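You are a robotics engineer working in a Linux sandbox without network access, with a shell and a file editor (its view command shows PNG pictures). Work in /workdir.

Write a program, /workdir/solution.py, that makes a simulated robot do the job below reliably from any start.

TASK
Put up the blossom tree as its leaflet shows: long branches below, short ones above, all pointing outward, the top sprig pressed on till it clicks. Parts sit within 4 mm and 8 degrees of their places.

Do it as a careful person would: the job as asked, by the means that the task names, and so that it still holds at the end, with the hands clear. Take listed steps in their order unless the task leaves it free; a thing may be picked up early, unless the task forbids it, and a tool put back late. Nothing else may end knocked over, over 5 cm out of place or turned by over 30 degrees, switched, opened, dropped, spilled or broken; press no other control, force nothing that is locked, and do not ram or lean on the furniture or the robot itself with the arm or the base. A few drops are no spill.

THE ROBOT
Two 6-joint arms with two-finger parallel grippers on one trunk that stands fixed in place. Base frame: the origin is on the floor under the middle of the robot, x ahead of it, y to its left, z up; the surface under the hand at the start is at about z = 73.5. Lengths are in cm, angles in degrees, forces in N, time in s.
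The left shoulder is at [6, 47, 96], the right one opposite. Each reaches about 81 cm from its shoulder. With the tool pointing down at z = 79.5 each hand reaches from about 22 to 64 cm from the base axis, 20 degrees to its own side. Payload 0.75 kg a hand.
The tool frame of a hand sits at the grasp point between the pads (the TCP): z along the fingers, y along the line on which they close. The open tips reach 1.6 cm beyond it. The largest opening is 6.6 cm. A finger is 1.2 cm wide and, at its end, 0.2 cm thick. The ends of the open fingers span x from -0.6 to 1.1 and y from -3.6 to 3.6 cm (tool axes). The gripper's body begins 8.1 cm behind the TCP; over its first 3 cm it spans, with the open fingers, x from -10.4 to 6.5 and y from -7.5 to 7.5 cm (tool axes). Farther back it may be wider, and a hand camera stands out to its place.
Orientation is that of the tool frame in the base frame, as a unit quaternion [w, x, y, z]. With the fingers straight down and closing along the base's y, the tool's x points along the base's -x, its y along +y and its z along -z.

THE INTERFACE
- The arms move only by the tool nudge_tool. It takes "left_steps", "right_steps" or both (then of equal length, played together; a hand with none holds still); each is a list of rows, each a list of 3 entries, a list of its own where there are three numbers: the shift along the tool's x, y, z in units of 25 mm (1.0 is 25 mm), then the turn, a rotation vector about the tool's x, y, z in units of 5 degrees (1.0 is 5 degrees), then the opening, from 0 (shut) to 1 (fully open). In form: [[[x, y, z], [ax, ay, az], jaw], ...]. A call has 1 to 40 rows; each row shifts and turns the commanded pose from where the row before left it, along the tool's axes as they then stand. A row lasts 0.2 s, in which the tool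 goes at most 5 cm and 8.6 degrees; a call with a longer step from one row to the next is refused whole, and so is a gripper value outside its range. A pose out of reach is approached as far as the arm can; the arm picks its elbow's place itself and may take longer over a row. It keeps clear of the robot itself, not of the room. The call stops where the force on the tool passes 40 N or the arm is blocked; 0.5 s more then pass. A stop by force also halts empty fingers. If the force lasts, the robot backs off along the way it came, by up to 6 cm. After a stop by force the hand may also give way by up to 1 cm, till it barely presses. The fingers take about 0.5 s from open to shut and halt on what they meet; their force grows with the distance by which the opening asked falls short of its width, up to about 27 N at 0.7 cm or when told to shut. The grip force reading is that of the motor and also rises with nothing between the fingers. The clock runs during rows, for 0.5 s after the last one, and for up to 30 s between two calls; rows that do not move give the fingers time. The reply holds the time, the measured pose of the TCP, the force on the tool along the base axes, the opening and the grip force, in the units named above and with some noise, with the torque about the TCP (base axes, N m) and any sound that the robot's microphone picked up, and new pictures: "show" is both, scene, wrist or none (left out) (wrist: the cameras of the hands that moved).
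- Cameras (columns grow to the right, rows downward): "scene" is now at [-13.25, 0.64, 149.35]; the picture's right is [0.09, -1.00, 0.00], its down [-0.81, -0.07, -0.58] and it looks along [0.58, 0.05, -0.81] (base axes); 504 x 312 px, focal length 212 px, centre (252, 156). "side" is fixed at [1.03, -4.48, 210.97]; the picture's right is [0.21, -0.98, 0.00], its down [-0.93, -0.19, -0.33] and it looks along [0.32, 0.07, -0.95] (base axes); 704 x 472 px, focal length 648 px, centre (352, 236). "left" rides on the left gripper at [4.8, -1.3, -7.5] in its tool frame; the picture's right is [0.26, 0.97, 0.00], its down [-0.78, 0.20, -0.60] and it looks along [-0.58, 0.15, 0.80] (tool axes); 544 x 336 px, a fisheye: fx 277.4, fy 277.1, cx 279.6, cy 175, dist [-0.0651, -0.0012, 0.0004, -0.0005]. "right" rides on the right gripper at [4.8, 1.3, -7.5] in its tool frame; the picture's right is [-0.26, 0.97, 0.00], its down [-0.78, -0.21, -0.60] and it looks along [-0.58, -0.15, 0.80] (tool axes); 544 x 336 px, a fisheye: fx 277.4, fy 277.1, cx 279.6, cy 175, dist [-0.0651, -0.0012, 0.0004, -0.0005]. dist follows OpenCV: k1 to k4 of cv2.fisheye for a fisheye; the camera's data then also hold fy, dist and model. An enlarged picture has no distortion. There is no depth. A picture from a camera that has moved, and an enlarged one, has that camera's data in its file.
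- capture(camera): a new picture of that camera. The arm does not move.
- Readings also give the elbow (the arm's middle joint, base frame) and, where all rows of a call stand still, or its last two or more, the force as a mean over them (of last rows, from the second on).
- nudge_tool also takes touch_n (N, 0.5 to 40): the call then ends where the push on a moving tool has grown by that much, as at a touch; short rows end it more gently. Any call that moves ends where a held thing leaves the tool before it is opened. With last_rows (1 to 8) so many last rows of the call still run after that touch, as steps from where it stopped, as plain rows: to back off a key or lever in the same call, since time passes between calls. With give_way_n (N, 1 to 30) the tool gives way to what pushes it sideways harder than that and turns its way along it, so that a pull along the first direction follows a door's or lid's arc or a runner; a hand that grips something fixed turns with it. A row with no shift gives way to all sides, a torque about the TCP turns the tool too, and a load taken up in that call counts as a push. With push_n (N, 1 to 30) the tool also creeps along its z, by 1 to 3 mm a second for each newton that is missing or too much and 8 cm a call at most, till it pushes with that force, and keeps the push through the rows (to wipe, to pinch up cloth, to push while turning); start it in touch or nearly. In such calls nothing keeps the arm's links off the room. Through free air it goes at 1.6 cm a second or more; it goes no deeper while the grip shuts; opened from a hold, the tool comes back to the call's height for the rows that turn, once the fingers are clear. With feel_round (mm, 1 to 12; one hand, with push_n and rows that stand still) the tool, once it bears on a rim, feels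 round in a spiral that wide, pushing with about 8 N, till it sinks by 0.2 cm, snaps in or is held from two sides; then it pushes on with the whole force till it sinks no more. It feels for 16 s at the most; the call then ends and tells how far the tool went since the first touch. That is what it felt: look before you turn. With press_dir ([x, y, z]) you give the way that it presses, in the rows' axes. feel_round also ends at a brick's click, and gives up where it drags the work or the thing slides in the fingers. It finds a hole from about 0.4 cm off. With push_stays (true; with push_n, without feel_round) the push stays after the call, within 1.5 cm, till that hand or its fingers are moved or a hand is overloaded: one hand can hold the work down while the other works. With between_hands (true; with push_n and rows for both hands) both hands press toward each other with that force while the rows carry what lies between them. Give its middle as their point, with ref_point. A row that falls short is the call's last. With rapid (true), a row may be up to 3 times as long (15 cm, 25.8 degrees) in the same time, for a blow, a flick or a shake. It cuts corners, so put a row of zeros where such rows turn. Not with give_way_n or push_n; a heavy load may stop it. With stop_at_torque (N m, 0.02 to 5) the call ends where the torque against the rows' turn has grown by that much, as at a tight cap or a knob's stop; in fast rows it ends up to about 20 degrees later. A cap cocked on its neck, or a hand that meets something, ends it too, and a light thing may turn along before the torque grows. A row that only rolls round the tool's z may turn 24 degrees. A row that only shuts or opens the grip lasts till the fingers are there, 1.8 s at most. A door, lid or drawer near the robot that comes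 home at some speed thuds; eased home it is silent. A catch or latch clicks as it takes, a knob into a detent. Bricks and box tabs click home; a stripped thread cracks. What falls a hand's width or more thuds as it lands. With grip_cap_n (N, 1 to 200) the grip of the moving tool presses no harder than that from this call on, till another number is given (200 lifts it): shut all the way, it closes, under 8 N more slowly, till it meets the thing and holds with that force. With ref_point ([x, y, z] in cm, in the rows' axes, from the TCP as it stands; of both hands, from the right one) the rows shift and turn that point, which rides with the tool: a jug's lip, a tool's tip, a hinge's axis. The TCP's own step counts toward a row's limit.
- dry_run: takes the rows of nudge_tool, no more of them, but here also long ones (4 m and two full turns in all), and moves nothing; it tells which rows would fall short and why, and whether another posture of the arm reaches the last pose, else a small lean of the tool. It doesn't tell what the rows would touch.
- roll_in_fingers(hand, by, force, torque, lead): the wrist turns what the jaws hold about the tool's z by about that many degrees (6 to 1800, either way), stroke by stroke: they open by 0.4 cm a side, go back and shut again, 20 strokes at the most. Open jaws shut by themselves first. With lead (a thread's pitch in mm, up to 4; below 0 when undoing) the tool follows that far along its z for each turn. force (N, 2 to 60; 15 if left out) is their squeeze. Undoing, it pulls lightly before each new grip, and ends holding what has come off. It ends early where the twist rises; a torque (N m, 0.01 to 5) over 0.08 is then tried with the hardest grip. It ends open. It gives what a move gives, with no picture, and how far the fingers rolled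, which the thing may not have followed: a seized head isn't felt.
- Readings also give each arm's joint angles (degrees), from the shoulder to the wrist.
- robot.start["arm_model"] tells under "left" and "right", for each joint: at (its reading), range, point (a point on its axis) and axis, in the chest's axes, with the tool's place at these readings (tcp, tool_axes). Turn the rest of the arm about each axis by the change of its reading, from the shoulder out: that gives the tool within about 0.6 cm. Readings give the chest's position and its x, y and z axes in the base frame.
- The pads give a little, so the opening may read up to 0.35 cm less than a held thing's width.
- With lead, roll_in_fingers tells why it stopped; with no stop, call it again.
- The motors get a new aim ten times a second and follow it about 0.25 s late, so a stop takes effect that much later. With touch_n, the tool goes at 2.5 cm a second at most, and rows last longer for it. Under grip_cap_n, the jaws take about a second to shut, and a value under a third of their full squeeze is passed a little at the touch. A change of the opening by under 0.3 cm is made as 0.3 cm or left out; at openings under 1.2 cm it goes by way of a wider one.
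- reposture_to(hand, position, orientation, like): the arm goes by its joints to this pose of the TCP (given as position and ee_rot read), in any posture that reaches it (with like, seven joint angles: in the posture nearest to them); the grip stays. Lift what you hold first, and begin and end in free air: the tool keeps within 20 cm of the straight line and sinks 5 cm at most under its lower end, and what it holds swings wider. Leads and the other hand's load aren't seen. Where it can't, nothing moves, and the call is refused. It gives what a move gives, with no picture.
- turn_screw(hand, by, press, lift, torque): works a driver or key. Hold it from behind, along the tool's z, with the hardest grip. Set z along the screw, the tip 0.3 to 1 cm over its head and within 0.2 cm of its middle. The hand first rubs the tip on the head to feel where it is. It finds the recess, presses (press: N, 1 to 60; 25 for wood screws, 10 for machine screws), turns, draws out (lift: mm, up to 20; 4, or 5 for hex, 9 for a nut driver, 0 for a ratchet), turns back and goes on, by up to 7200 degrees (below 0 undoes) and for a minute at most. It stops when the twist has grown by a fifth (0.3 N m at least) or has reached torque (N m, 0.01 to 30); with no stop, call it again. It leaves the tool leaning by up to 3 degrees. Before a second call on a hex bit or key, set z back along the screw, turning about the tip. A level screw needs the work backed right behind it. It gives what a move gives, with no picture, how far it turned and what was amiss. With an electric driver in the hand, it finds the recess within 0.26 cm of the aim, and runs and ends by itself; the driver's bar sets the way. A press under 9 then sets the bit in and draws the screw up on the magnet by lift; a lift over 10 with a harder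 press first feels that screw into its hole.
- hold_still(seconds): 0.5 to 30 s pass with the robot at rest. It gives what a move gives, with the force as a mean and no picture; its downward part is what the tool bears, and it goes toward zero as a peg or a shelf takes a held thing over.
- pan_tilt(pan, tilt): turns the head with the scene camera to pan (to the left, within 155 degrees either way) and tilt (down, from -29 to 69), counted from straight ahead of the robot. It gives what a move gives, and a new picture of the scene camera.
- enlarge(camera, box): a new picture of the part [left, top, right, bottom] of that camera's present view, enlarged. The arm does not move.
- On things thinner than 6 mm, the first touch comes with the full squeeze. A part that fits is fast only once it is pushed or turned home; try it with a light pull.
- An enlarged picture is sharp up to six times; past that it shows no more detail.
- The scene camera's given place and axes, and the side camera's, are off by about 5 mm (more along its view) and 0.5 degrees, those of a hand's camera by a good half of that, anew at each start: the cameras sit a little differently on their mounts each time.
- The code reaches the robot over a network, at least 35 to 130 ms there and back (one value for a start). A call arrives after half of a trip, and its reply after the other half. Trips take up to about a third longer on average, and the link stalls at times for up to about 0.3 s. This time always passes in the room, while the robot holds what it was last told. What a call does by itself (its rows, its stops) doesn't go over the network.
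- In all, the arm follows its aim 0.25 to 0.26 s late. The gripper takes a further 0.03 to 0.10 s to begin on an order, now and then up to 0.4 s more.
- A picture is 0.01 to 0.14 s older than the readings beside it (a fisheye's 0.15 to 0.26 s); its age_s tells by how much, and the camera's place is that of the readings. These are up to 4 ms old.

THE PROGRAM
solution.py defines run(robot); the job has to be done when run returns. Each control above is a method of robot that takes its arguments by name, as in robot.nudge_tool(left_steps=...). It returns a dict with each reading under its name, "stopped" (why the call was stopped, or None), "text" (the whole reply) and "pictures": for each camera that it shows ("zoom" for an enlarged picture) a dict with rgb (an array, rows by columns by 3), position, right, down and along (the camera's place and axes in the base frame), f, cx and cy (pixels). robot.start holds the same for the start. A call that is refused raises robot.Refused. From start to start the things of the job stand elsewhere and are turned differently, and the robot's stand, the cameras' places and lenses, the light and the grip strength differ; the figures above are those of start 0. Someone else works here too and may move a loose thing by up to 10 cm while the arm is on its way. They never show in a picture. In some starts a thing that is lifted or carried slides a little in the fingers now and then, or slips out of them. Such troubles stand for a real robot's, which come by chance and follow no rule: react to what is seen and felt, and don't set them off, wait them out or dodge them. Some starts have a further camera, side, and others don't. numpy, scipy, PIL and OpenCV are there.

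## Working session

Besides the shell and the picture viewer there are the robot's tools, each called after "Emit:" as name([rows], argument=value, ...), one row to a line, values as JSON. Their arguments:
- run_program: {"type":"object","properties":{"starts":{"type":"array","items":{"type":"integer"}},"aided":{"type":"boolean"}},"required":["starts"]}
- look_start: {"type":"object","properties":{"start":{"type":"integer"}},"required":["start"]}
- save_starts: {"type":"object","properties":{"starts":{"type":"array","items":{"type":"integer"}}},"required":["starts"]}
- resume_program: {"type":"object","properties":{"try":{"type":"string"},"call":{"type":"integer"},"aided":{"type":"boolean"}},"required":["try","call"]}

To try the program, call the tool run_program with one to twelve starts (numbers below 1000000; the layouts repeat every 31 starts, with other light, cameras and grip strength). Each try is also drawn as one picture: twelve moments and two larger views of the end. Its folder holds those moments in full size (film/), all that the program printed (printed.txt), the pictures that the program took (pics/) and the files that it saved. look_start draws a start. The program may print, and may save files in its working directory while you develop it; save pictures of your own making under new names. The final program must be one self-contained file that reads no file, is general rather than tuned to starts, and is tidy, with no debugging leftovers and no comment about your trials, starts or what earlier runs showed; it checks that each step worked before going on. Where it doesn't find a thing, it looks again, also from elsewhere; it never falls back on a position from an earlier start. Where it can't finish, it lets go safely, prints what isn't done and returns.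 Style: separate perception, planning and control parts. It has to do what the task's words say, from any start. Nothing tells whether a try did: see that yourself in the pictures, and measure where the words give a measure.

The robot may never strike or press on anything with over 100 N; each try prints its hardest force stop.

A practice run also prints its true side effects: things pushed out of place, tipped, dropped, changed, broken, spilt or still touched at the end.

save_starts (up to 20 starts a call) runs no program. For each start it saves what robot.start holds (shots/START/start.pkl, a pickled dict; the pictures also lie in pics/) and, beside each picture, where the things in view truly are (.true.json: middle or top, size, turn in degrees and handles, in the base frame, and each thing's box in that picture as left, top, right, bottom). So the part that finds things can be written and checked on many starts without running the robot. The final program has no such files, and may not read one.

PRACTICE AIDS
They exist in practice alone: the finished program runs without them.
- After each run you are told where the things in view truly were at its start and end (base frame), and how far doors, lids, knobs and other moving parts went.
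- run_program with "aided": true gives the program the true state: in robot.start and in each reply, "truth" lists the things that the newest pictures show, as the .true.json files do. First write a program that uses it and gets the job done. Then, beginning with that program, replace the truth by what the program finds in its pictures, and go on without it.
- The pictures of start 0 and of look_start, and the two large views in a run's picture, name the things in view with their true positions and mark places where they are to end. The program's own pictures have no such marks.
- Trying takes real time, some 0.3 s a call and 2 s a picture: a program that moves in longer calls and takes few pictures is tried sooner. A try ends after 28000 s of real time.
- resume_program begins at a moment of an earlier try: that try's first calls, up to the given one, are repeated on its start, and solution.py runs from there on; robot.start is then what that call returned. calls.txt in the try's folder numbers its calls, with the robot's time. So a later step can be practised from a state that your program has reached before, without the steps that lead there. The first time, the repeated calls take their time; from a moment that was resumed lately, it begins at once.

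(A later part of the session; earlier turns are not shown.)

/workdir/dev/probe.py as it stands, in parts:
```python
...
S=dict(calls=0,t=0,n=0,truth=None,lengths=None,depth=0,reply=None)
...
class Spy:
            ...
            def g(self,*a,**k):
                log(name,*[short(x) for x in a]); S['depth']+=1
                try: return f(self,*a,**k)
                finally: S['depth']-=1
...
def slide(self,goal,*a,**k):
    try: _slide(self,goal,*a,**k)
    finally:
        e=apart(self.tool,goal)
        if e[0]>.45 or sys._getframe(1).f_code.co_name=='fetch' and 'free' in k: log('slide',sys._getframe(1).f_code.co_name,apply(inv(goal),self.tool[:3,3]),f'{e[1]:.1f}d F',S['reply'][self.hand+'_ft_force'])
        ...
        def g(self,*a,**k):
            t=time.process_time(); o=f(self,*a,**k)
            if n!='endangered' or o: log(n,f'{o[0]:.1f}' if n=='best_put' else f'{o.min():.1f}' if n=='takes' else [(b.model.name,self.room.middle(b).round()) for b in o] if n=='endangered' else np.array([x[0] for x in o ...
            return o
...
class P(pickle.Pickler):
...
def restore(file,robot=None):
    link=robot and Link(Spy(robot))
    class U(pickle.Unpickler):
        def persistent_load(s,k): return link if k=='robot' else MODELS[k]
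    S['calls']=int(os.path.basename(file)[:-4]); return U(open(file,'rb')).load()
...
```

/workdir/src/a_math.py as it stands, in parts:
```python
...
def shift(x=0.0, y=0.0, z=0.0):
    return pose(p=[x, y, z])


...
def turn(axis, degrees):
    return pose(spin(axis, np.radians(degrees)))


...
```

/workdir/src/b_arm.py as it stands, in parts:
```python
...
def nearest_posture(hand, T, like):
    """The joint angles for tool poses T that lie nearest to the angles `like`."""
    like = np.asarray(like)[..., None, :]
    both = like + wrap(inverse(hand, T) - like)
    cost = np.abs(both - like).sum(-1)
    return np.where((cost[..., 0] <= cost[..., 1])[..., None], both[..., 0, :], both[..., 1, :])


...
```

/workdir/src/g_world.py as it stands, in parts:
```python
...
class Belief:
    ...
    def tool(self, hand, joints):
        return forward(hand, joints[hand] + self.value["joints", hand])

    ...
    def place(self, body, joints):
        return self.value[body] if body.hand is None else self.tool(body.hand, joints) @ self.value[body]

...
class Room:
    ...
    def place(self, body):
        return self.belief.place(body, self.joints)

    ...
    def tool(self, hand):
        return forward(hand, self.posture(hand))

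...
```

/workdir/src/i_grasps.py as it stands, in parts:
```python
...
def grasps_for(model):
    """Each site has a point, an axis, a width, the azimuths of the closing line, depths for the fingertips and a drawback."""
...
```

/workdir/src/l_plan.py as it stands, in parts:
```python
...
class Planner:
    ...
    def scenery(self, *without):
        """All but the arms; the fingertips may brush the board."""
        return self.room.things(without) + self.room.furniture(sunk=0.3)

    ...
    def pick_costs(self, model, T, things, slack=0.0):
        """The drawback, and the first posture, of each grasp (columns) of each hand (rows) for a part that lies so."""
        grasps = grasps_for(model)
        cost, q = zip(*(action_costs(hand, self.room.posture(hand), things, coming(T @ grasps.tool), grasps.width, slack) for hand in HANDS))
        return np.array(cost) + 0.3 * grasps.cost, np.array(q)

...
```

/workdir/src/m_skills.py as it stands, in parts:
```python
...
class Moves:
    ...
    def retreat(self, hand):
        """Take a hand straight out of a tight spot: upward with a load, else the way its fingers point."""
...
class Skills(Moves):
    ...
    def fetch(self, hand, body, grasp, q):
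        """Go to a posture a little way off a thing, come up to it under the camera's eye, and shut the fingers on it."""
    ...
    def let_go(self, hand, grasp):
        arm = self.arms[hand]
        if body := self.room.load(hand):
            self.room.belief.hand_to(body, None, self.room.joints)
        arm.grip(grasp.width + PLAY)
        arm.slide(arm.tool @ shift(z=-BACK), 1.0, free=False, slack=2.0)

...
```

```bash
cd /workdir && grep -n "SETBACK\|!!\|---- step\|pick_up\|hand_over\|insert\|lay_down\|force\|slide\|shut" runs/018_start17/log.txt | cut -c1-190 | sed -n 1,125p
```

```text
7:[11 10s] ---- step trunk cpu 8
57:[81 180s] ---- step trunk cpu 49
59:[81 180s] pick_up trunk left site0 cost 0.8
62:[86 197s]  slide fetch [ 0.13  0.06 -0.04] 0.3d F [-3.3, 6.3, 1.1]
63:[87 198s]  shut left 2.2 31.3
64:[88 200s]  slide pick_up [0.64 0.07 0.48] 1.0d F [-1.1, -0.3, -5.3]
67:[90 200s] ---- step trunk cpu 52
70:[90 200s] insert trunk  [48 48 45 -4 44  7]
74:[96 210s]   slide enter [ 0.42 -0.42  0.42] 0.7d F [8.5, -9.0, -2.2]
83:[114 229s] ---- step long cpu 56
85:[114 229s] pick_up sprig left site0 cost 24.7
88:[120 240s]  slide fetch [ 0.03 -0.02  0.02] 0.2d F [-6.4, 5.3, 1.9]
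89:[121 241s]  shut left 1.47 31.3
92:[124 243s] lay_down sprig
94:[130 256s] ---- step long cpu 59
98:[134 263s] pick_up long left site0 cost 1.2
102:[139 278s]  slide fetch [-0.01 -0.12 -0.  ] 0.3d F [-0.6, 1.8, 3.7]
103:[140 280s]  shut left 1.3 31.0
106:[143 282s] ---- step long cpu 65
109:[143 282s] insert long  [ 43  44  58  11  49 -20]
121:[167 311s] ---- step long cpu 68
123:[167 311s] pick_up long right site2 cost 1.3
126:[172 326s]  slide fetch [-0.05  0.02 -0.1 ] 0.4d F [-4.5, -7.0, 3.4]
127:[173 327s]  shut right 0.9 31.2
130:[176 329s] ---- step long cpu 69
133:[176 329s] insert long  [33 44 55 11 58 85]
145:[201 367s] ---- step long cpu 72
147:[201 367s] pick_up long left site2 cost 1.4
150:[206 379s]  slide fetch [ 0.1  -0.01  0.  ] 0.3d F [-5.1, 2.1, 3.7]
151:[207 381s]  shut left 0.9 30.8
154:[210 383s] ---- step long cpu 73
157:[210 383s] insert long  [ 55  49  50 -13  45 100]
162:[217 399s]   slide enter [0.04 0.62 0.4 ] 1.0d F [-5.8, 9.6, 1.0]
171:[235 417s] ---- step long cpu 76
173:[235 417s] pick_up long left site3 cost 2.1
176:[239 432s]  slide fetch [-0.02 -0.02  0.11] 0.2d F [-5.4, 3.7, 2.1]
177:[240 433s]  shut left 0.96 30.8
178:[241 435s]  force left [15.8, -12.0, -20.5] follow
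179:[241 435s]  SETBACK the left hand was held up on its way
180:[241 435s]  slide pick_up [0.27 2.6  1.13] 2.6d F [15.8, -12.0, -20.5]
184:[242 437s]   force left [18.4, -9.1, -19.9] follow
186:[244 442s]  !! nudge_tool stopped in row 3 (left hand): the force on the tool passed its limit at 40 N (the readings are from after the stop); the commanded pose is now the measured one 
187:[244 442s]  SETBACK the left arm stopped: stopped in row 3 (left hand): the force on the tool passed its limit at 40 N (the readings are from after the stop); the commanded pose is now t
188:[244 442s]  force left [-15.4, 9.0, 7.6] follow
192:[245 444s]   force left [12.3, -9.1, -23.1] follow
195:[247 446s]  !! nudge_tool stopped in row 4 (left hand): the force on the tool passed its limit at 40 N (the readings are from after the stop); the commanded pose is now the measured one 
196:[247 446s]  SETBACK the left arm stopped: stopped in row 4 (left hand): the force on the tool passed its limit at 40 N (the readings are from after the stop); the commanded pose is now t
197:[247 446s]  force left [-13.1, 7.4, 6.6] follow
201:[248 448s]   force left [9.5, -7.6, -24.3] follow
204:[250 450s]  !! nudge_tool stopped in row 5 (left hand): the force on the tool passed its limit at 40 N (the readings are from after the stop); the commanded pose is now the measured one 
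205:[250 450s]  SETBACK the left arm stopped: stopped in row 5 (left hand): the force on the tool passed its limit at 40 N (the readings are from after the stop); the commanded pose is now t
209:[251 452s]   force left [13.6, -10.8, -25.2] follow
212:[253 455s]  !! nudge_tool stopped in row 4 (left hand): the force on the tool passed its limit at 40 N (the readings are from after the stop); the commanded pose is now the measured one 
213:[253 455s]  SETBACK the left arm stopped: stopped in row 4 (left hand): the force on the tool passed its limit at 40 N (the readings are from after the stop); the commanded pose is now t
217:[254 457s]   force left [9.3, -7.7, -26.1] follow
220:[256 459s]  !! nudge_tool stopped in row 4 (left hand): the force on the tool passed its limit at 40 N (the readings are from after the stop); the commanded pose is now the measured one 
221:[256 459s]  SETBACK the left arm stopped: stopped in row 4 (left hand): the force on the tool passed its limit at 40 N (the readings are from after the stop); the commanded pose is now t
225:[257 461s]   force left [9.1, -9.7, -28.2] follow
228:[259 465s]  !! nudge_tool stopped in row 9 (left hand): the held thing left the tool; the commanded pose is now the measured one 
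229:[259 465s]  SETBACK the left arm stopped: stopped in row 9 (left hand): the held thing left the tool; the commanded pose is now the measured one
240:[269 473s] ---- step long cpu 84
248:[281 505s] pick_up long left site3 cost 1.8
251:[286 520s]  slide fetch [-0.05  0.03 -0.1 ] 0.3d F [-4.5, 4.2, 3.2]
252:[287 521s]  shut left 0.96 30.9
253:[288 523s]  force left [14.4, -9.2, -21.9] follow
254:[288 523s]  SETBACK the left hand was held up on its way
255:[288 523s]  slide pick_up [0.14 2.77 0.96] 2.8d F [14.4, -9.2, -21.9]
259:[289 525s]   force left [13.9, -10.8, -23.0] follow
261:[291 530s]  !! nudge_tool stopped in row 3 (left hand): the force on the tool passed its limit at 40 N (the readings are from after the stop); the commanded pose is now the measured one 
262:[291 530s]  SETBACK the left arm stopped: stopped in row 3 (left hand): the force on the tool passed its limit at 40 N (the readings are from after the stop); the commanded pose is now t
263:[291 530s]  force left [-14.0, 8.4, 7.1] follow
267:[292 532s]   force left [11.8, -8.9, -24.0] follow
270:[294 534s]  !! nudge_tool stopped in row 4 (left hand): the force on the tool passed its limit at 40 N (the readings are from after the stop); the commanded pose is now the measured one 
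271:[294 534s]  SETBACK the left arm stopped: stopped in row 4 (left hand): the force on the tool passed its limit at 40 N (the readings are from after the stop); the commanded pose is now t
275:[295 536s]   force left [11.1, -10.2, -25.1] follow
278:[297 539s]  !! nudge_tool stopped in row 5 (left hand): the force on the tool passed its limit at 40 N (the readings are from after the stop); the commanded pose is now the measured one 
279:[297 539s]  SETBACK the left arm stopped: stopped in row 5 (left hand): the force on the tool passed its limit at 40 N (the readings are from after the stop); the commanded pose is now t
283:[298 541s]   force left [10.9, -8.7, -26.2] follow
286:[300 543s]  !! nudge_tool stopped in row 4 (left hand): the force on the tool passed its limit at 40 N (the readings are from after the stop); the commanded pose is now the measured one 
287:[300 543s]  SETBACK the left arm stopped: stopped in row 4 (left hand): the force on the tool passed its limit at 40 N (the readings are from after the stop); the commanded pose is now t
293:[302 547s]  !! nudge_tool stopped in row 9 (left hand): the held thing left the tool; the commanded pose is now the measured one 
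294:[302 547s]  SETBACK the left arm stopped: stopped in row 9 (left hand): the held thing left the tool; the commanded pose is now the measured one
308:[312 555s] ---- step long cpu 102
324:[340 626s] pick_up long left site2 cost 1.2
327:[345 638s]  slide fetch [-0.02  0.17 -0.01] 0.3d F [-5.8, 4.1, 1.9]
328:[346 640s]  shut left 1.22 30.9
329:[347 642s]  force left [12.1, -5.8, -21.2] follow
330:[347 642s]  SETBACK the left hand was held up on its way
331:[347 642s]  slide pick_up [-0.17  1.51  2.12] 2.1d F [12.1, -5.8, -21.2]
335:[348 643s]   force left [13.1, -6.5, -21.3] follow
341:[357 656s] ---- step long cpu 127
346:[359 656s] insert long  [35 47 48  4 67 69]
350:[366 677s]   slide enter [-0.22  0.3   0.36] 1.0d F [11.9, -8.7, -0.7]
359:[383 692s] ---- step short cpu 130
361:[383 692s] pick_up short right site1 cost 4.1
364:[388 704s]  slide fetch [-0.01  0.01  0.03] 0.5d F [-3.9, -2.0, 3.3]
365:[389 705s]  shut right 0.69 30.8
368:[392 707s] ---- step short cpu 133
372:[392 707s] hand_over short site0 [ 48  24 114 -24 -42 -26] [ 33  33  67  51  78 -34]
375:[399 724s]  slide fetch [0.01 0.01 0.07] 0.3d F [-2.4, 2.1, 1.1]
376:[400 726s]  shut left 1.3 30.8
378:[405 729s] ---- step short cpu 134
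382:[405 729s] insert short  [  47   40   56  -19   59 -138]
394:[427 757s] ---- step short cpu 137
396:[427 757s] pick_up short right site1 cost 8.7
399:[431 766s]  slide fetch [-0.09  0.04 -0.2 ] 0.4d F [-8.4, -5.2, 3.8]
400:[432 768s]  shut right 0.73 31.2
401:[433 770s]  slide pick_up [-0.44  0.03  0.29] 1.0d F [7.7, 2.7, -3.6]
404:[435 770s] ---- step short cpu 138
408:[435 770s] hand_over short site2 [ 23  36 102 -77 -68   7] [ 67  37  69 -56  38 -99]
411:[442 784s]  slide fetch [-0.02 -0.02  0.01] 0.2d F [-4.6, 8.6, 0.6]
412:[443 786s]  shut left 0.92 31.4
414:[448 789s] ---- step short cpu 139
417:[448 789s] insert short  [ 56  43  55 -48  84 -29]
429:[472 819s] ---- step short cpu 142
431:[472 819s] pick_up short right site4R cost 27.2
434:[474 825s]  SETBACK the short is not where it was
444:[483 835s] ---- step short cpu 145
454:[493 856s] ---- step short cpu 151
456:[493 856s] pick_up short right site2 cost 14.2
458:[496 866s]  slide fetch [ 0.31  0.19 -0.39] 1.0d F [-3.6, -3.0, 1.2]
460:[499 872s]  slide fetch [-0.   -0.01  0.01] 0.3d F [-4.4, -4.6, 2.3]
461:[500 873s]  shut right 1.07 31.5
464:[503 875s] ---- step short cpu 151
468:[503 875s] hand_over short site0 [ 71  51  79  33 -43 135] [  13    8  129   84   62 -106]
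```

View /workdir/runs/018_start17/film.png

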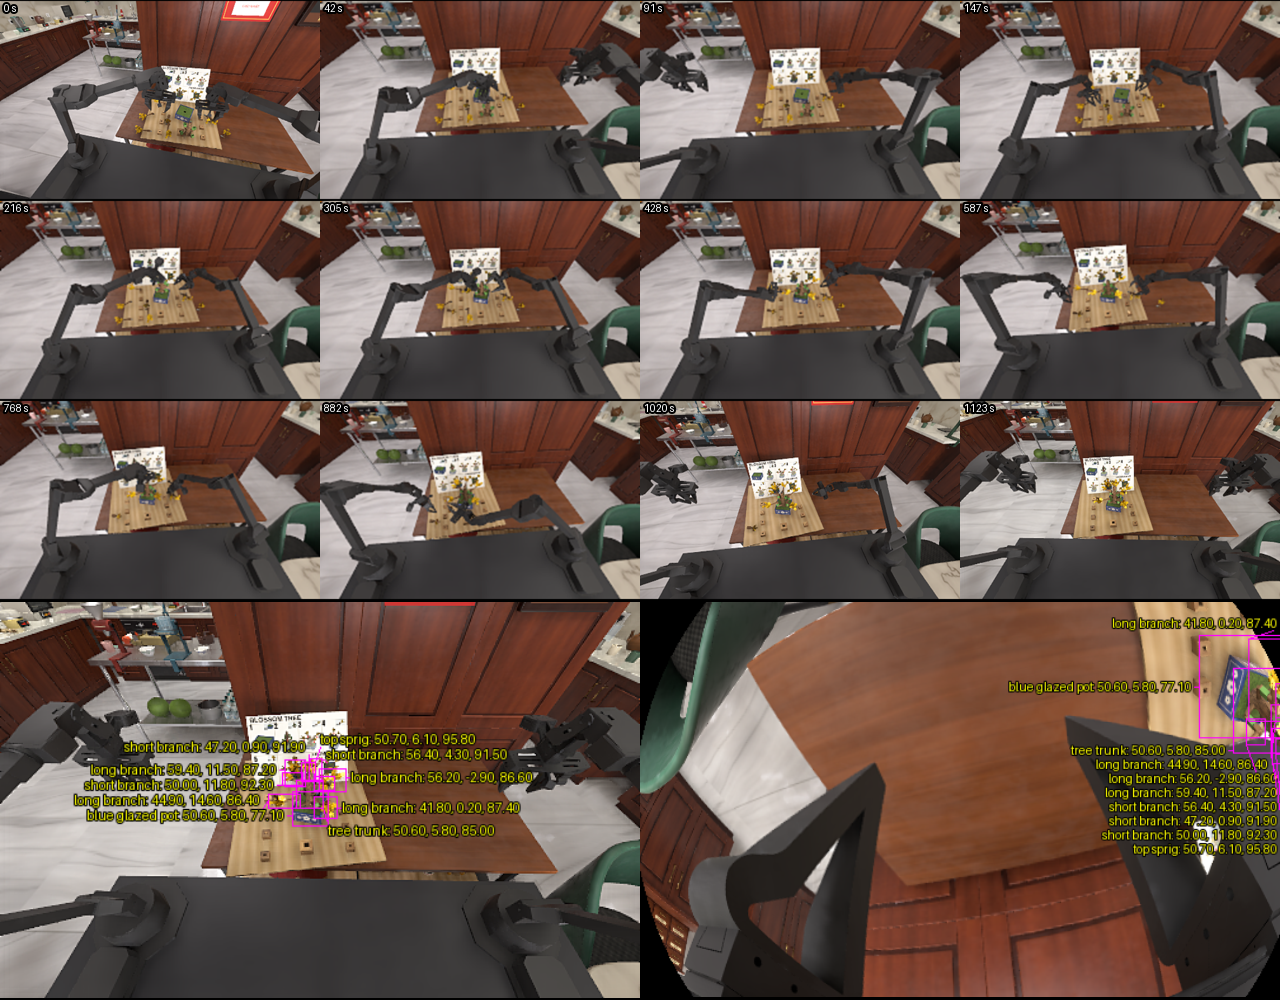

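```bash
cd /workdir && grep -n "SETBACK\|pick_up\|hand_over\|insert\|lay_down\|force\|shut\|heard" runs/018_start10/log.txt | grep -v "slide" | cut -c1-130 | sed -n 1,110p
```

```text
41:[73 173s] pick_up trunk left site0 cost 0.3
46:[79 196s]  shut left 2.21 32.7
53:[82 198s] insert trunk  [ 47  33  73 -30  36  43]
68:[106 230s] pick_up long left site0 cost 0.9
72:[111 243s]  shut left 1.29 32.9
78:[114 245s] insert long  [ 39  40  62   4  64 -15]
92:[136 267s] pick_up long left site2 cost 1.1
96:[142 279s]  shut left 0.9 32.9
102:[145 281s] insert long  [ 51  46  50 -11  65 -86]
117:[170 314s] pick_up long left site2 cost 7.6
122:[176 327s]  shut left 0.9 32.9
129:[179 329s] hand_over long site1 [49 24 97 36 37 81] [ 44  29 126 143  58 142]
133:[187 349s]  shut right 0.69 32.9
139:[192 352s] hand_over long site2 [  48   24  130  142   44 -140] [ 48  23 117 116  35  35]
143:[201 373s]  shut left 0.9 33.4
149:[206 376s] insert long  [28 47 54 31 54 47]
164:[230 409s] pick_up long left site7R cost 27.6
168:[235 421s]  shut left 5.36 5.4
172:[238 422s] lay_down long
180:[250 461s] pick_up long left site11R cost 27.2
184:[256 483s]  shut left 5.24 7.4
188:[259 485s] lay_down long
190:[260 492s]  SETBACK the long has slipped out of the left hand
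204:[273 507s] pick_up long left site11R cost 27.1
208:[280 524s]  shut left 5.36 5.3
210:[281 526s]  SETBACK the left arm stopped: stopped in row 3 (left hand): the held thing left the tool; the commanded pose is no
218:[283 528s]  SETBACK the left arm stopped: stopped in row 4 (left hand): the held thing left the tool; the commanded pose is no
224:[285 532s]  SETBACK the long has slipped out of the left hand
238:[298 550s] pick_up long left site0 cost 7.6
242:[305 572s]  shut left 1.29 33.3
249:[308 573s] hand_over long site3 [ 58  42  82 -88 -33 132] [ 31  -3 132  57  38  17]
253:[315 589s]  shut right 0.99 33.1
258:[320 592s] insert long  [ 30  56  70 124  50 -60]
274:[348 626s] pick_up short right site1 cost 4.4
278:[353 640s]  shut right 0.69 33.0
285:[356 642s] hand_over short site0 [ 40  13 126 116  32 117] [ 46  32 107 -56 -48  28]
290:[365 664s]  shut left 1.29 32.9
295:[370 668s] insert short  [  34   43   54 -144  -53  -55]
310:[395 700s] pick_up short right site1 cost 4.7
314:[400 711s]  shut right 0.69 32.8
321:[403 713s] hand_over short site2 [22 48 74 95 73 38] [  34   43   59 -113  -57    5]
325:[410 727s]  shut left 1.31 32.9
332:[415 730s] insert short  [  27   57   34   53   92 -152]
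339:[428 765s]   SETBACK the left hand was held up on its way
353:[439 781s] insert short  [  27   58   31   54   94 -151]
360:[449 799s]   force left [15.2, -8.7, 1.2] follow
361:[450 800s]   force left [16.0, -8.7, 0.1] settle
371:[460 809s] pick_up short right site0 cost 11.7
375:[466 820s]  shut right 1.29 33.2
382:[469 822s] hand_over short site1 [ 31  31 121 111  80   2] [ 47  44 109 139  82  -6]
386:[477 842s]  shut left 0.69 32.8
392:[482 845s] hand_over short site0 [ 56  34  82  37  34 119] [  35   13  123   80   38 -120]
396:[489 864s]  shut right 1.29 32.6
402:[494 867s] hand_over short site2 [ 32  32 106  82  50  20] [ 79  45  87 -92  57  72]
406:[501 885s]  shut left 0.94 32.9
411:[506 888s] insert short  [ 42  41  51 -16  64 -83]
426:[530 919s] pick_up sprig right site0 cost 25.3
430:[536 935s]  shut right 1.38 32.4
438:[539 937s] lay_down sprig
445:[549 955s] pick_up sprig right site0 cost 24.4
449:[554 967s]  shut right 1.5 33.4
456:[557 968s] lay_down sprig
463:[567 991s] pick_up sprig right site0 cost 24.6
467:[572 1002s]  shut right 1.47 32.8
474:[575 1003s] lay_down sprig
481:[585 1018s] pick_up sprig right site0 cost 24.6
485:[590 1029s]  shut right 1.47 32.8
492:[593 1031s] lay_down sprig
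501:[607 1058s] pick_up sprig right site0 cost 24.5
505:[612 1066s]  shut right 1.47 33.2
512:[615 1068s] lay_down sprig
519:[625 1087s] pick_up sprig right site0 cost 24.3
523:[630 1096s]  shut right 1.47 32.4
530:[633 1098s] lay_down sprig
537:[643 1116s] pick_up sprig right site0 cost 24.5
541:[648 1127s]  shut right 1.47 33.3
548:[651 1129s] lay_down sprig
556:[661 1151s] pick_up sprig right site0 cost 24.3
560:[668 1165s]  shut right 1.47 33.0
567:[671 1167s] lay_down sprig
574:[681 1186s] pick_up sprig right site0 cost 24.3
578:[686 1195s]  shut right 1.5 33.2
585:[689 1197s] lay_down sprig
592:[699 1219s] pick_up sprig right site0 cost 24.4
596:[705 1230s]  shut right 1.47 33.3
603:[708 1232s] lay_down sprig
610:[718 1248s] pick_up sprig right site0 cost 24.2
614:[723 1257s]  shut right 1.47 32.9
621:[726 1259s] lay_down sprig
628:[737 1290s] pick_up sprig left site0 cost 24.5
630:[737 1290s]   SETBACK the right arm finds no way back
635:[737 1290s]   SETBACK the right arm finds no way back
640:[737 1290s]   SETBACK the right arm finds no way back
654:[750 1316s] pick_up sprig left site0 cost 25.3
658:[755 1325s]  shut left 1.5 32.5
665:[758 1327s] lay_down sprig
672:[768 1343s] pick_up sprig left site0 cost 2.0
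676:[773 1354s]  shut left 1.5 32.8
682:[776 1356s] insert sprig  [ 33  30  84  66  27 -79]
693:[797 1387s]   !! nudge_tool None heard: snap
```

```bash
cd /workdir && sed -n 7,58p runs/018_start17/log.txt | cut -c1-150; grep -h "settle" runs/018_*/log.txt | awk '{n++; s+=$7; if($7>0.15&&$4>0)b++; k+=$10} END {print n,s/n,b,k/n}'; grep -h "press\|snap" runs/018_*/log.txt | cut -c1-150
```

```text
[11 10s] ---- step trunk cpu 8
[13 21s] obs l:tr 120/134 -> trunk 0.09cm 0.1d 
[15 24s] obs l:tr 119/137 -> trunk 0.19cm 0.1d 
[17 28s] obs l:tr 110/122 -> trunk 0.22cm 0.2d 
[19 36s] obs l:po 86/94 -> pot 0.18cm 0.1d 
[21 42s] obs l:tr 126/138 -> trunk 0.02cm 0.0d 
[21 42s] park left
[24 51s] obs r:tr 115/132 -> trunk 0.17cm 0.2d 
[26 56s] obs r:tr 114/130 -> trunk 0.16cm 0.1d 
[28 59s] obs r:tr 130/137 -> trunk 0.09cm 0.5d 
[30 66s] obs r:po 109/111 -> pot 0.07cm 0.2d 
[32 70s] obs r:tr 122/134 -> trunk 0.06cm 0.2d 
[32 70s] park right
[33 74s] inspect short
[37 82s]  parts sh[ 42 -33]/127 sure 1 of 8
[37 82s] inspect short
[41 91s]  parts sh[ 52 -27]/88 sh[ 52 -22]/87 sure 3 of 8
[41 91s] inspect trunk
[45 99s]  obs r:tr 120/132 r:tr 114/129 -> trunk 0.08cm 0.2d 
[45 99s] inspect long
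[49 107s]  parts  sure 3 of 7
[49 107s] inspect sprig
[53 117s]  parts sp[47  8]/92 sure 4 of 7
[53 117s] inspect long
[57 127s]  parts lo[61 19]/7? sure 4 of 7
[57 127s] inspect long
[61 139s]  parts lo[61 18]/2 sure 5 of 7
[61 139s] inspect long
[65 150s]  parts lo[33 25]/42 sure 6 of 7
[65 150s] inspect long
[69 160s]  parts lo[46 26]/42 sure 7 of 7
[69 160s] search ['long']
[71 166s]  obs r:po 115/124 -> pot 0.10cm 0.4d 
[71 166s]  obs r:tr 0/0 -> trunk LOST
[71 166s]  obs r:tr 0/0 -> trunk LOST
[71 166s]  parts  sure 7 of 7
[73 168s]  obs r:po 76/84 -> pot 0.08cm 0.1d 
[73 168s]  obs r:tr 0/0 -> trunk LOST
[73 168s]  obs r:tr 0/0 -> trunk LOST
[73 168s]  parts  sure 7 of 7
[75 171s]  obs l:po 42/46 -> pot 0.05cm 2.3d 
[75 171s]  obs l:tr 0/0 -> trunk LOST
[75 171s]  obs l:tr 0/0 -> trunk LOST
[75 171s]  parts  sure 7 of 7
[77 173s]  obs r:po 25/31 -> pot LOST
[77 173s]  obs r:po 29/31 -> pot 0.24cm 3.5d 
[77 173s]  obs r:tr 26/30 -> trunk 0.07cm 0.1d 
[77 173s]  parts lo[32  7]/119? sure 7 of 8
[77 173s]  inspect long
[81 180s]   parts lo[36  7]/53 sure 8 of 8
[81 180s] ---- step trunk cpu 49
[81 180s] seats [3.71 0.   3.4  0.52]
93 0.125699 27 1.44086
[450 763s]   press -5.0 F [3.9, -8.1, 2.7] [53.65  0.14 94.17]
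[451 764s]   !! nudge_tool None heard: snap
[451 764s]   press -9.0 F [-1.7, 3.7, 10.1] [53.67  0.17 94.05]
[796 1385s]   press -5.0 F [-2.5, -0.1, 4.2] [53.55  5.86 94.14]
[797 1387s]   !! nudge_tool None heard: snap
[797 1387s]   press -9.0 F [-3.3, 2.5, 9.7] [53.58  5.78 94.02]
[648 1103s]   press -5.0 F [-1.6, 1.2, 0.1] [49.58  6.52 93.82]
[649 1104s]   !! nudge_tool None heard: snap
[649 1104s]   press -9.0 F [2.1, -0.9, 10.5] [49.54  6.59 93.69]
```

```bash
cd /workdir && ls runs/018_start17/ov | awk -F_ '($1>=40&&$1<=50)||($1>=236&&$1<=350)' | tr '\n' ' '; dev/py - <<'EOF'
import cv2,numpy as np,glob
def get(p,h=330):
    f=sorted(glob.glob(p))[-1]; im=cv2.imread(f); return cv2.resize(im,(int(im.shape[1]*h/im.shape[0]),h),interpolation=cv2.INTER_AREA)
d='/workdir/runs/018_start17/ov/'
a=np.hstack([get(d+'023[6-8]_long*'),get(d+'034[1-4]_long*'),get(d+'0049*')]); cv2.imwrite('/tmp/a.png',a); print(a.shape)
EOF
```

```text
0041_parts.jpg 0045_trunk.jpg 0049_parts.jpg 0237_long.jpg 0269_parts.jpg 0269_pot.jpg 0269_trunk.jpg 0273_parts.jpg 0277_parts.jpg 0281_parts.jpg 0283_long.jpg 0312_parts.jpg 0312_pot.jpg 0312_trunk.jpg 0316_parts.jpg 0320_parts.jpg 0324_parts.jpg 0328_parts.jpg 0332_parts.jpg 0336_parts.jpg 0340_parts.jpg 0342_long.jpg (330, 1320, 3)
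```

View /tmp/a.png

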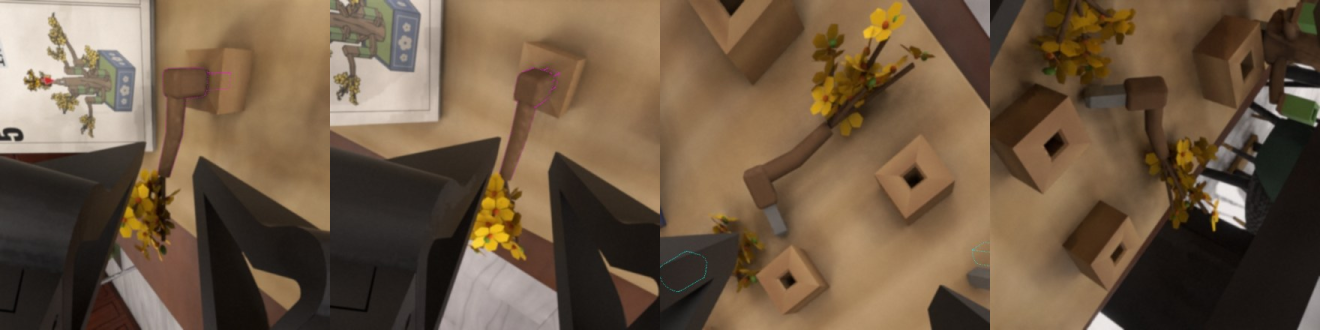

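```bash
cd /workdir && cat > dev/exp3.py <<'EOF'
from probe import *
def run(robot):
    J=restore('/workdir/runs/018_start17/ck/235.pkl',robot); R,P=J.room,J.planner
    b=[p for p in R.parts if p.model is LONG][0]; g=grasps_for(LONG); hand='left'; arm=J.arms[hand]
    cost,q=P.pick_costs(LONG,R.place(b),P.scenery(b)); cost,q=cost[0],q[0]
    vert=np.abs(g.tool[:,2,1]); out=[]
    for site,lo,hi in ((3,.85,1.1),(3,0,.3),(2,.5,.85),(2,0,.3)):
        c=np.where((g.site==site)&(vert>=lo)&(vert<hi),cost,np.inf); k=c.argmin()
        if not np.isfinite(c[k]): continue
        G=g.each[k]; print('site',site,'vert %.2f'%vert[k],'tool z in part',G.tool[:3,2],'cost %.1f'%c[k])
        for cap,tilt in ((200,0),(7,0),(200,4),(7,4)):
            try:
                _grip=arm.grip; arm.grip=lambda o,f=200,rest=2:_grip(o,cap if o==0 else 200,rest)
                J.fetch(hand,b,G,nearest_posture(hand,R.place(b)@G.tool@shift(z=-BACK),q[k])); del arm.grip
                T0,B0=arm.tool,R.place(b); F0=np.array(S['reply']['left_ft_force']); txt=f'  cap {cap} tilt {tilt} w {R.openings[hand]} gf {S["reply"]["left_gripper_force"]}'
                for h in (.7,1.5):
                    goal=B0@shift(z=h-1)@turn(1,tilt)@shift(z=1)@inv(B0)@T0
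                    arm.slide(goal,.3,rest=2,free=False,slack=5)
                    txt+=f' | up {(R.place(b)[2,3]-B0[2,3]):.2f} F {np.round(S["reply"]["left_ft_force"])}'
                arm.slide(shift(z=-.1)@T0,.4,rest=1,free=False,slack=5); J.let_go(hand,G); R.belief.value[b]=B0; print(txt)
            except Setback as e:
                print('  setback',e)
                if 'grip' in vars(arm): del arm.grip
                if b.hand: J.let_go(hand,G); R.belief.value[b]=B0
                J.retreat(hand)
EOF
cat > solution.py <<'EOF'
import sys; sys.path[:0]=['/workdir/dev','/workdir/src']
from exp3 import run
EOF
```

```text
(no output)
```

Emit:
resume_program(try="018_start17", call=235)

```text
start 17: the program ran to its end; ended at 609 s after 127 calls; force stops 1, the hardest at 40 N; side effects: none; picture: runs/019_start17/film.png
truly, at the start (base frame, cm): blue glazed pot middle [53.7, -4.5, 77.1], turned -105.0 degrees; tree trunk middle [35.6, -7.5, 82.7], turned -13.0 degrees; long branch middle [33.0, 24.6, 75.3], turned 77.0 degrees; long branch middle [35.8, 6.6, 76.0], turned 169.0 degrees; long branch middle [46.6, 25.6, 75.3], turned 103.0 degrees; long branch middle [61.1, 18.3, 78.8], turned 92.0 degrees; short branch middle [42.1, -33.7, 75.5], turned -9.0 degrees; short branch middle [52.3, -27.0, 75.9], turned -117.0 degrees; short branch middle [52.7, -22.4, 76.0], turned 147.0 degrees; top sprig middle [47.1, 7.6, 75.5], turned -99.0 degrees; blossom tree work board middle [59.9, -1.7, 75.4], turned -88.0 degrees
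truly, at the end (base frame, cm): blue glazed pot middle [53.8, -4.5, 77.1], turned -105.0 degrees; tree trunk middle [53.8, -4.5, 85.0], turned -17.0 degrees; long branch middle [48.8, 4.6, 86.4], turned 118.0 degrees; long branch middle [58.8, -13.7, 86.6], turned -62.0 degrees; long branch middle [44.6, -9.5, 87.4], turned -152.0 degrees; long branch middle [61.3, 18.3, 78.8], turned 92.0 degrees; short branch middle [42.1, -33.7, 75.5], turned -9.0 degrees; short branch middle [52.3, -26.9, 75.9], turned -117.0 degrees; short branch middle [52.8, -22.3, 76.0], turned 147.0 degrees; top sprig middle [40.9, 18.8, 75.5], turned -16.0 degrees; blossom tree work board middle [60.0, -1.6, 75.4], turned -88.0 degrees; blossom tree leaflet middle [79.8, -0.8, 87.7], turned -88.0 degrees; gift box work board middle [64.5, 12.0, 42.9], turned -90.0 degrees
truly, parts that move: red gift box right front ear turns from 90 (shut) to 0 (open) degrees: -0 at the start, -0 to -0 on the way, -0 at the end; red gift box front wall turns from 90 (shut) to 0 (open) degrees: 0 at the start, 0 to 0 on the way, 0 at the end; red gift box left front ear turns from 90 (shut) to 0 (open) degrees: -0 at the start, -0 to -0 on the way, -0 at the end
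site 3 vert 0.22 tool z in part [-0.21 -0.2  -0.96] cost 0.8
  cap 200 tilt 0 w 0.91 gf 30.8 | up 0.56 F [10. -5. -1.] | up 1.06 F [ 9. -6. -4.]
  cap 7 tilt 0 w 0.96 gf 8.3 | up 0.42 F [-7.  2. -7.] | up 0.82 F [14. -9. -5.]
  cap 200 tilt 4 w 0.94 gf 30.8 | up 0.27 F [13. -9. -3.] | up 0.31 F [ 16. -11. -12.]
  cap 7 tilt 4 w 0.97 gf 6.1 | up 0.18 F [12. -8. -5.] | up 1.31 F [ 6. -3. -3.]
site 2 vert 0.61 tool z in part [-0.19 -0.59 -0.78] cost 1.5
  cap 200 tilt 0 w 0.9 gf 30.4 | up 0.19 F [ 5. -5. -5.] | up 0.96 F [ 6. -5. -6.]
  cap 7 tilt 0 w 0.95 gf 11.6 | up 0.54 F [ 2. -2. -5.] | up 0.94 F [ 2. -2. -5.]
  setback the left arm stopped: stopped in row 4 (left hand): the force on the tool passed its limit at 40 N (the readings are from after the stop); the commanded pose is now the measured one
  setback the fingers missed the long
site 2 vert 0.14 tool z in part [-0.42 -0.12 -0.9 ] cost 1.0
  cap 200 tilt 0 w 1.29 gf 31.1 | up 0.51 F [ 7. -3. -4.] | up 1.20 F [ 1. -0. -4.]
  setback the left arm stopped: stopped in row 6 (left hand): the held thing left the tool; the commanded pose is now the measured one
  cap 200 tilt 4 w 0.94 gf 30.5 | up 0.21 F [ 14. -10.  -6.] | up 0.26 F [  6.  -8. -13.]
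  cap 7 tilt 4 w 1.36 gf 6.8 | up -0.08 F [14. -6. -6.] | up 1.03 F [13. -6. -4.]
```

```bash
cd /workdir; ls; wc -l src/*.py; ls dev; cat dev/use.sh; cat solution.py; ls runs | tail -20
```

```text
dev
pics
runs
shots
solution.py
src
start0
   118 src/a_math.py
    68 src/b_arm.py
   120 src/c_shapes.py
   138 src/d_models.py
    78 src/e_kit.py
   253 src/f_vision.py
   247 src/g_world.py
   121 src/h_motion.py
    87 src/i_grasps.py
   295 src/j_eyes.py
   154 src/k_control.py
   234 src/l_plan.py
   285 src/m_skills.py
   195 src/n_job.py
  2393 total
P.json
__pycache__
armdata0.pkl
balls.py
base.py
branch_fit.pkl
c1.py
c2.py
c3.py
c4.py
c5.py
cal1.py
cal2.py
cal3.py
cal4.py
carve.py
carve2.py
carved.pkl
colfit.py
collect1.py
colours.py
data.py
e_kit_param.py
ed.py
exp1.py
exp2.py
exp3.py
feas.py
fit0.pkl
labels.pkl
labels2.pkl
layouts.py
mont.py
obs_big.pkl
p1.py
p2.py
p3.py
pfit.py
pfit2.py
pix.pkl
probe.py
py
room10.pkl
room12.pkl
room13.pkl
room16.pkl
room17.pkl
room19.pkl
room4.pkl
s1.py
s2.py
s3.py
s4.py
s5.py
s6.py
s7.py
s8.py
shape0.py
trunk_fit.pkl
use.sh
v0.pkl
v0c.pkl
v1.pkl
vis.py
#!/bin/bash
# solution.py := instrumented development version; optional checkpoint to resume from
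cat > /workdir/solution.py <<EOT
import sys; sys.path[:0]=['/workdir/dev','/workdir/src']
import probe
def run(robot): probe.main(robot,'$1' or None)
EOT
import sys; sys.path[:0]=['/workdir/dev','/workdir/src']
from exp3 import run
009_start17
009_start19
009_start4
009_start7
010_start11
010_start12
011_start11
011_start12
012_start11
012_start18
012_start6
013_start18
014_start18
015_start18
016_start11
017_start6
018_start0
018_start10
018_start17
019_start17
```

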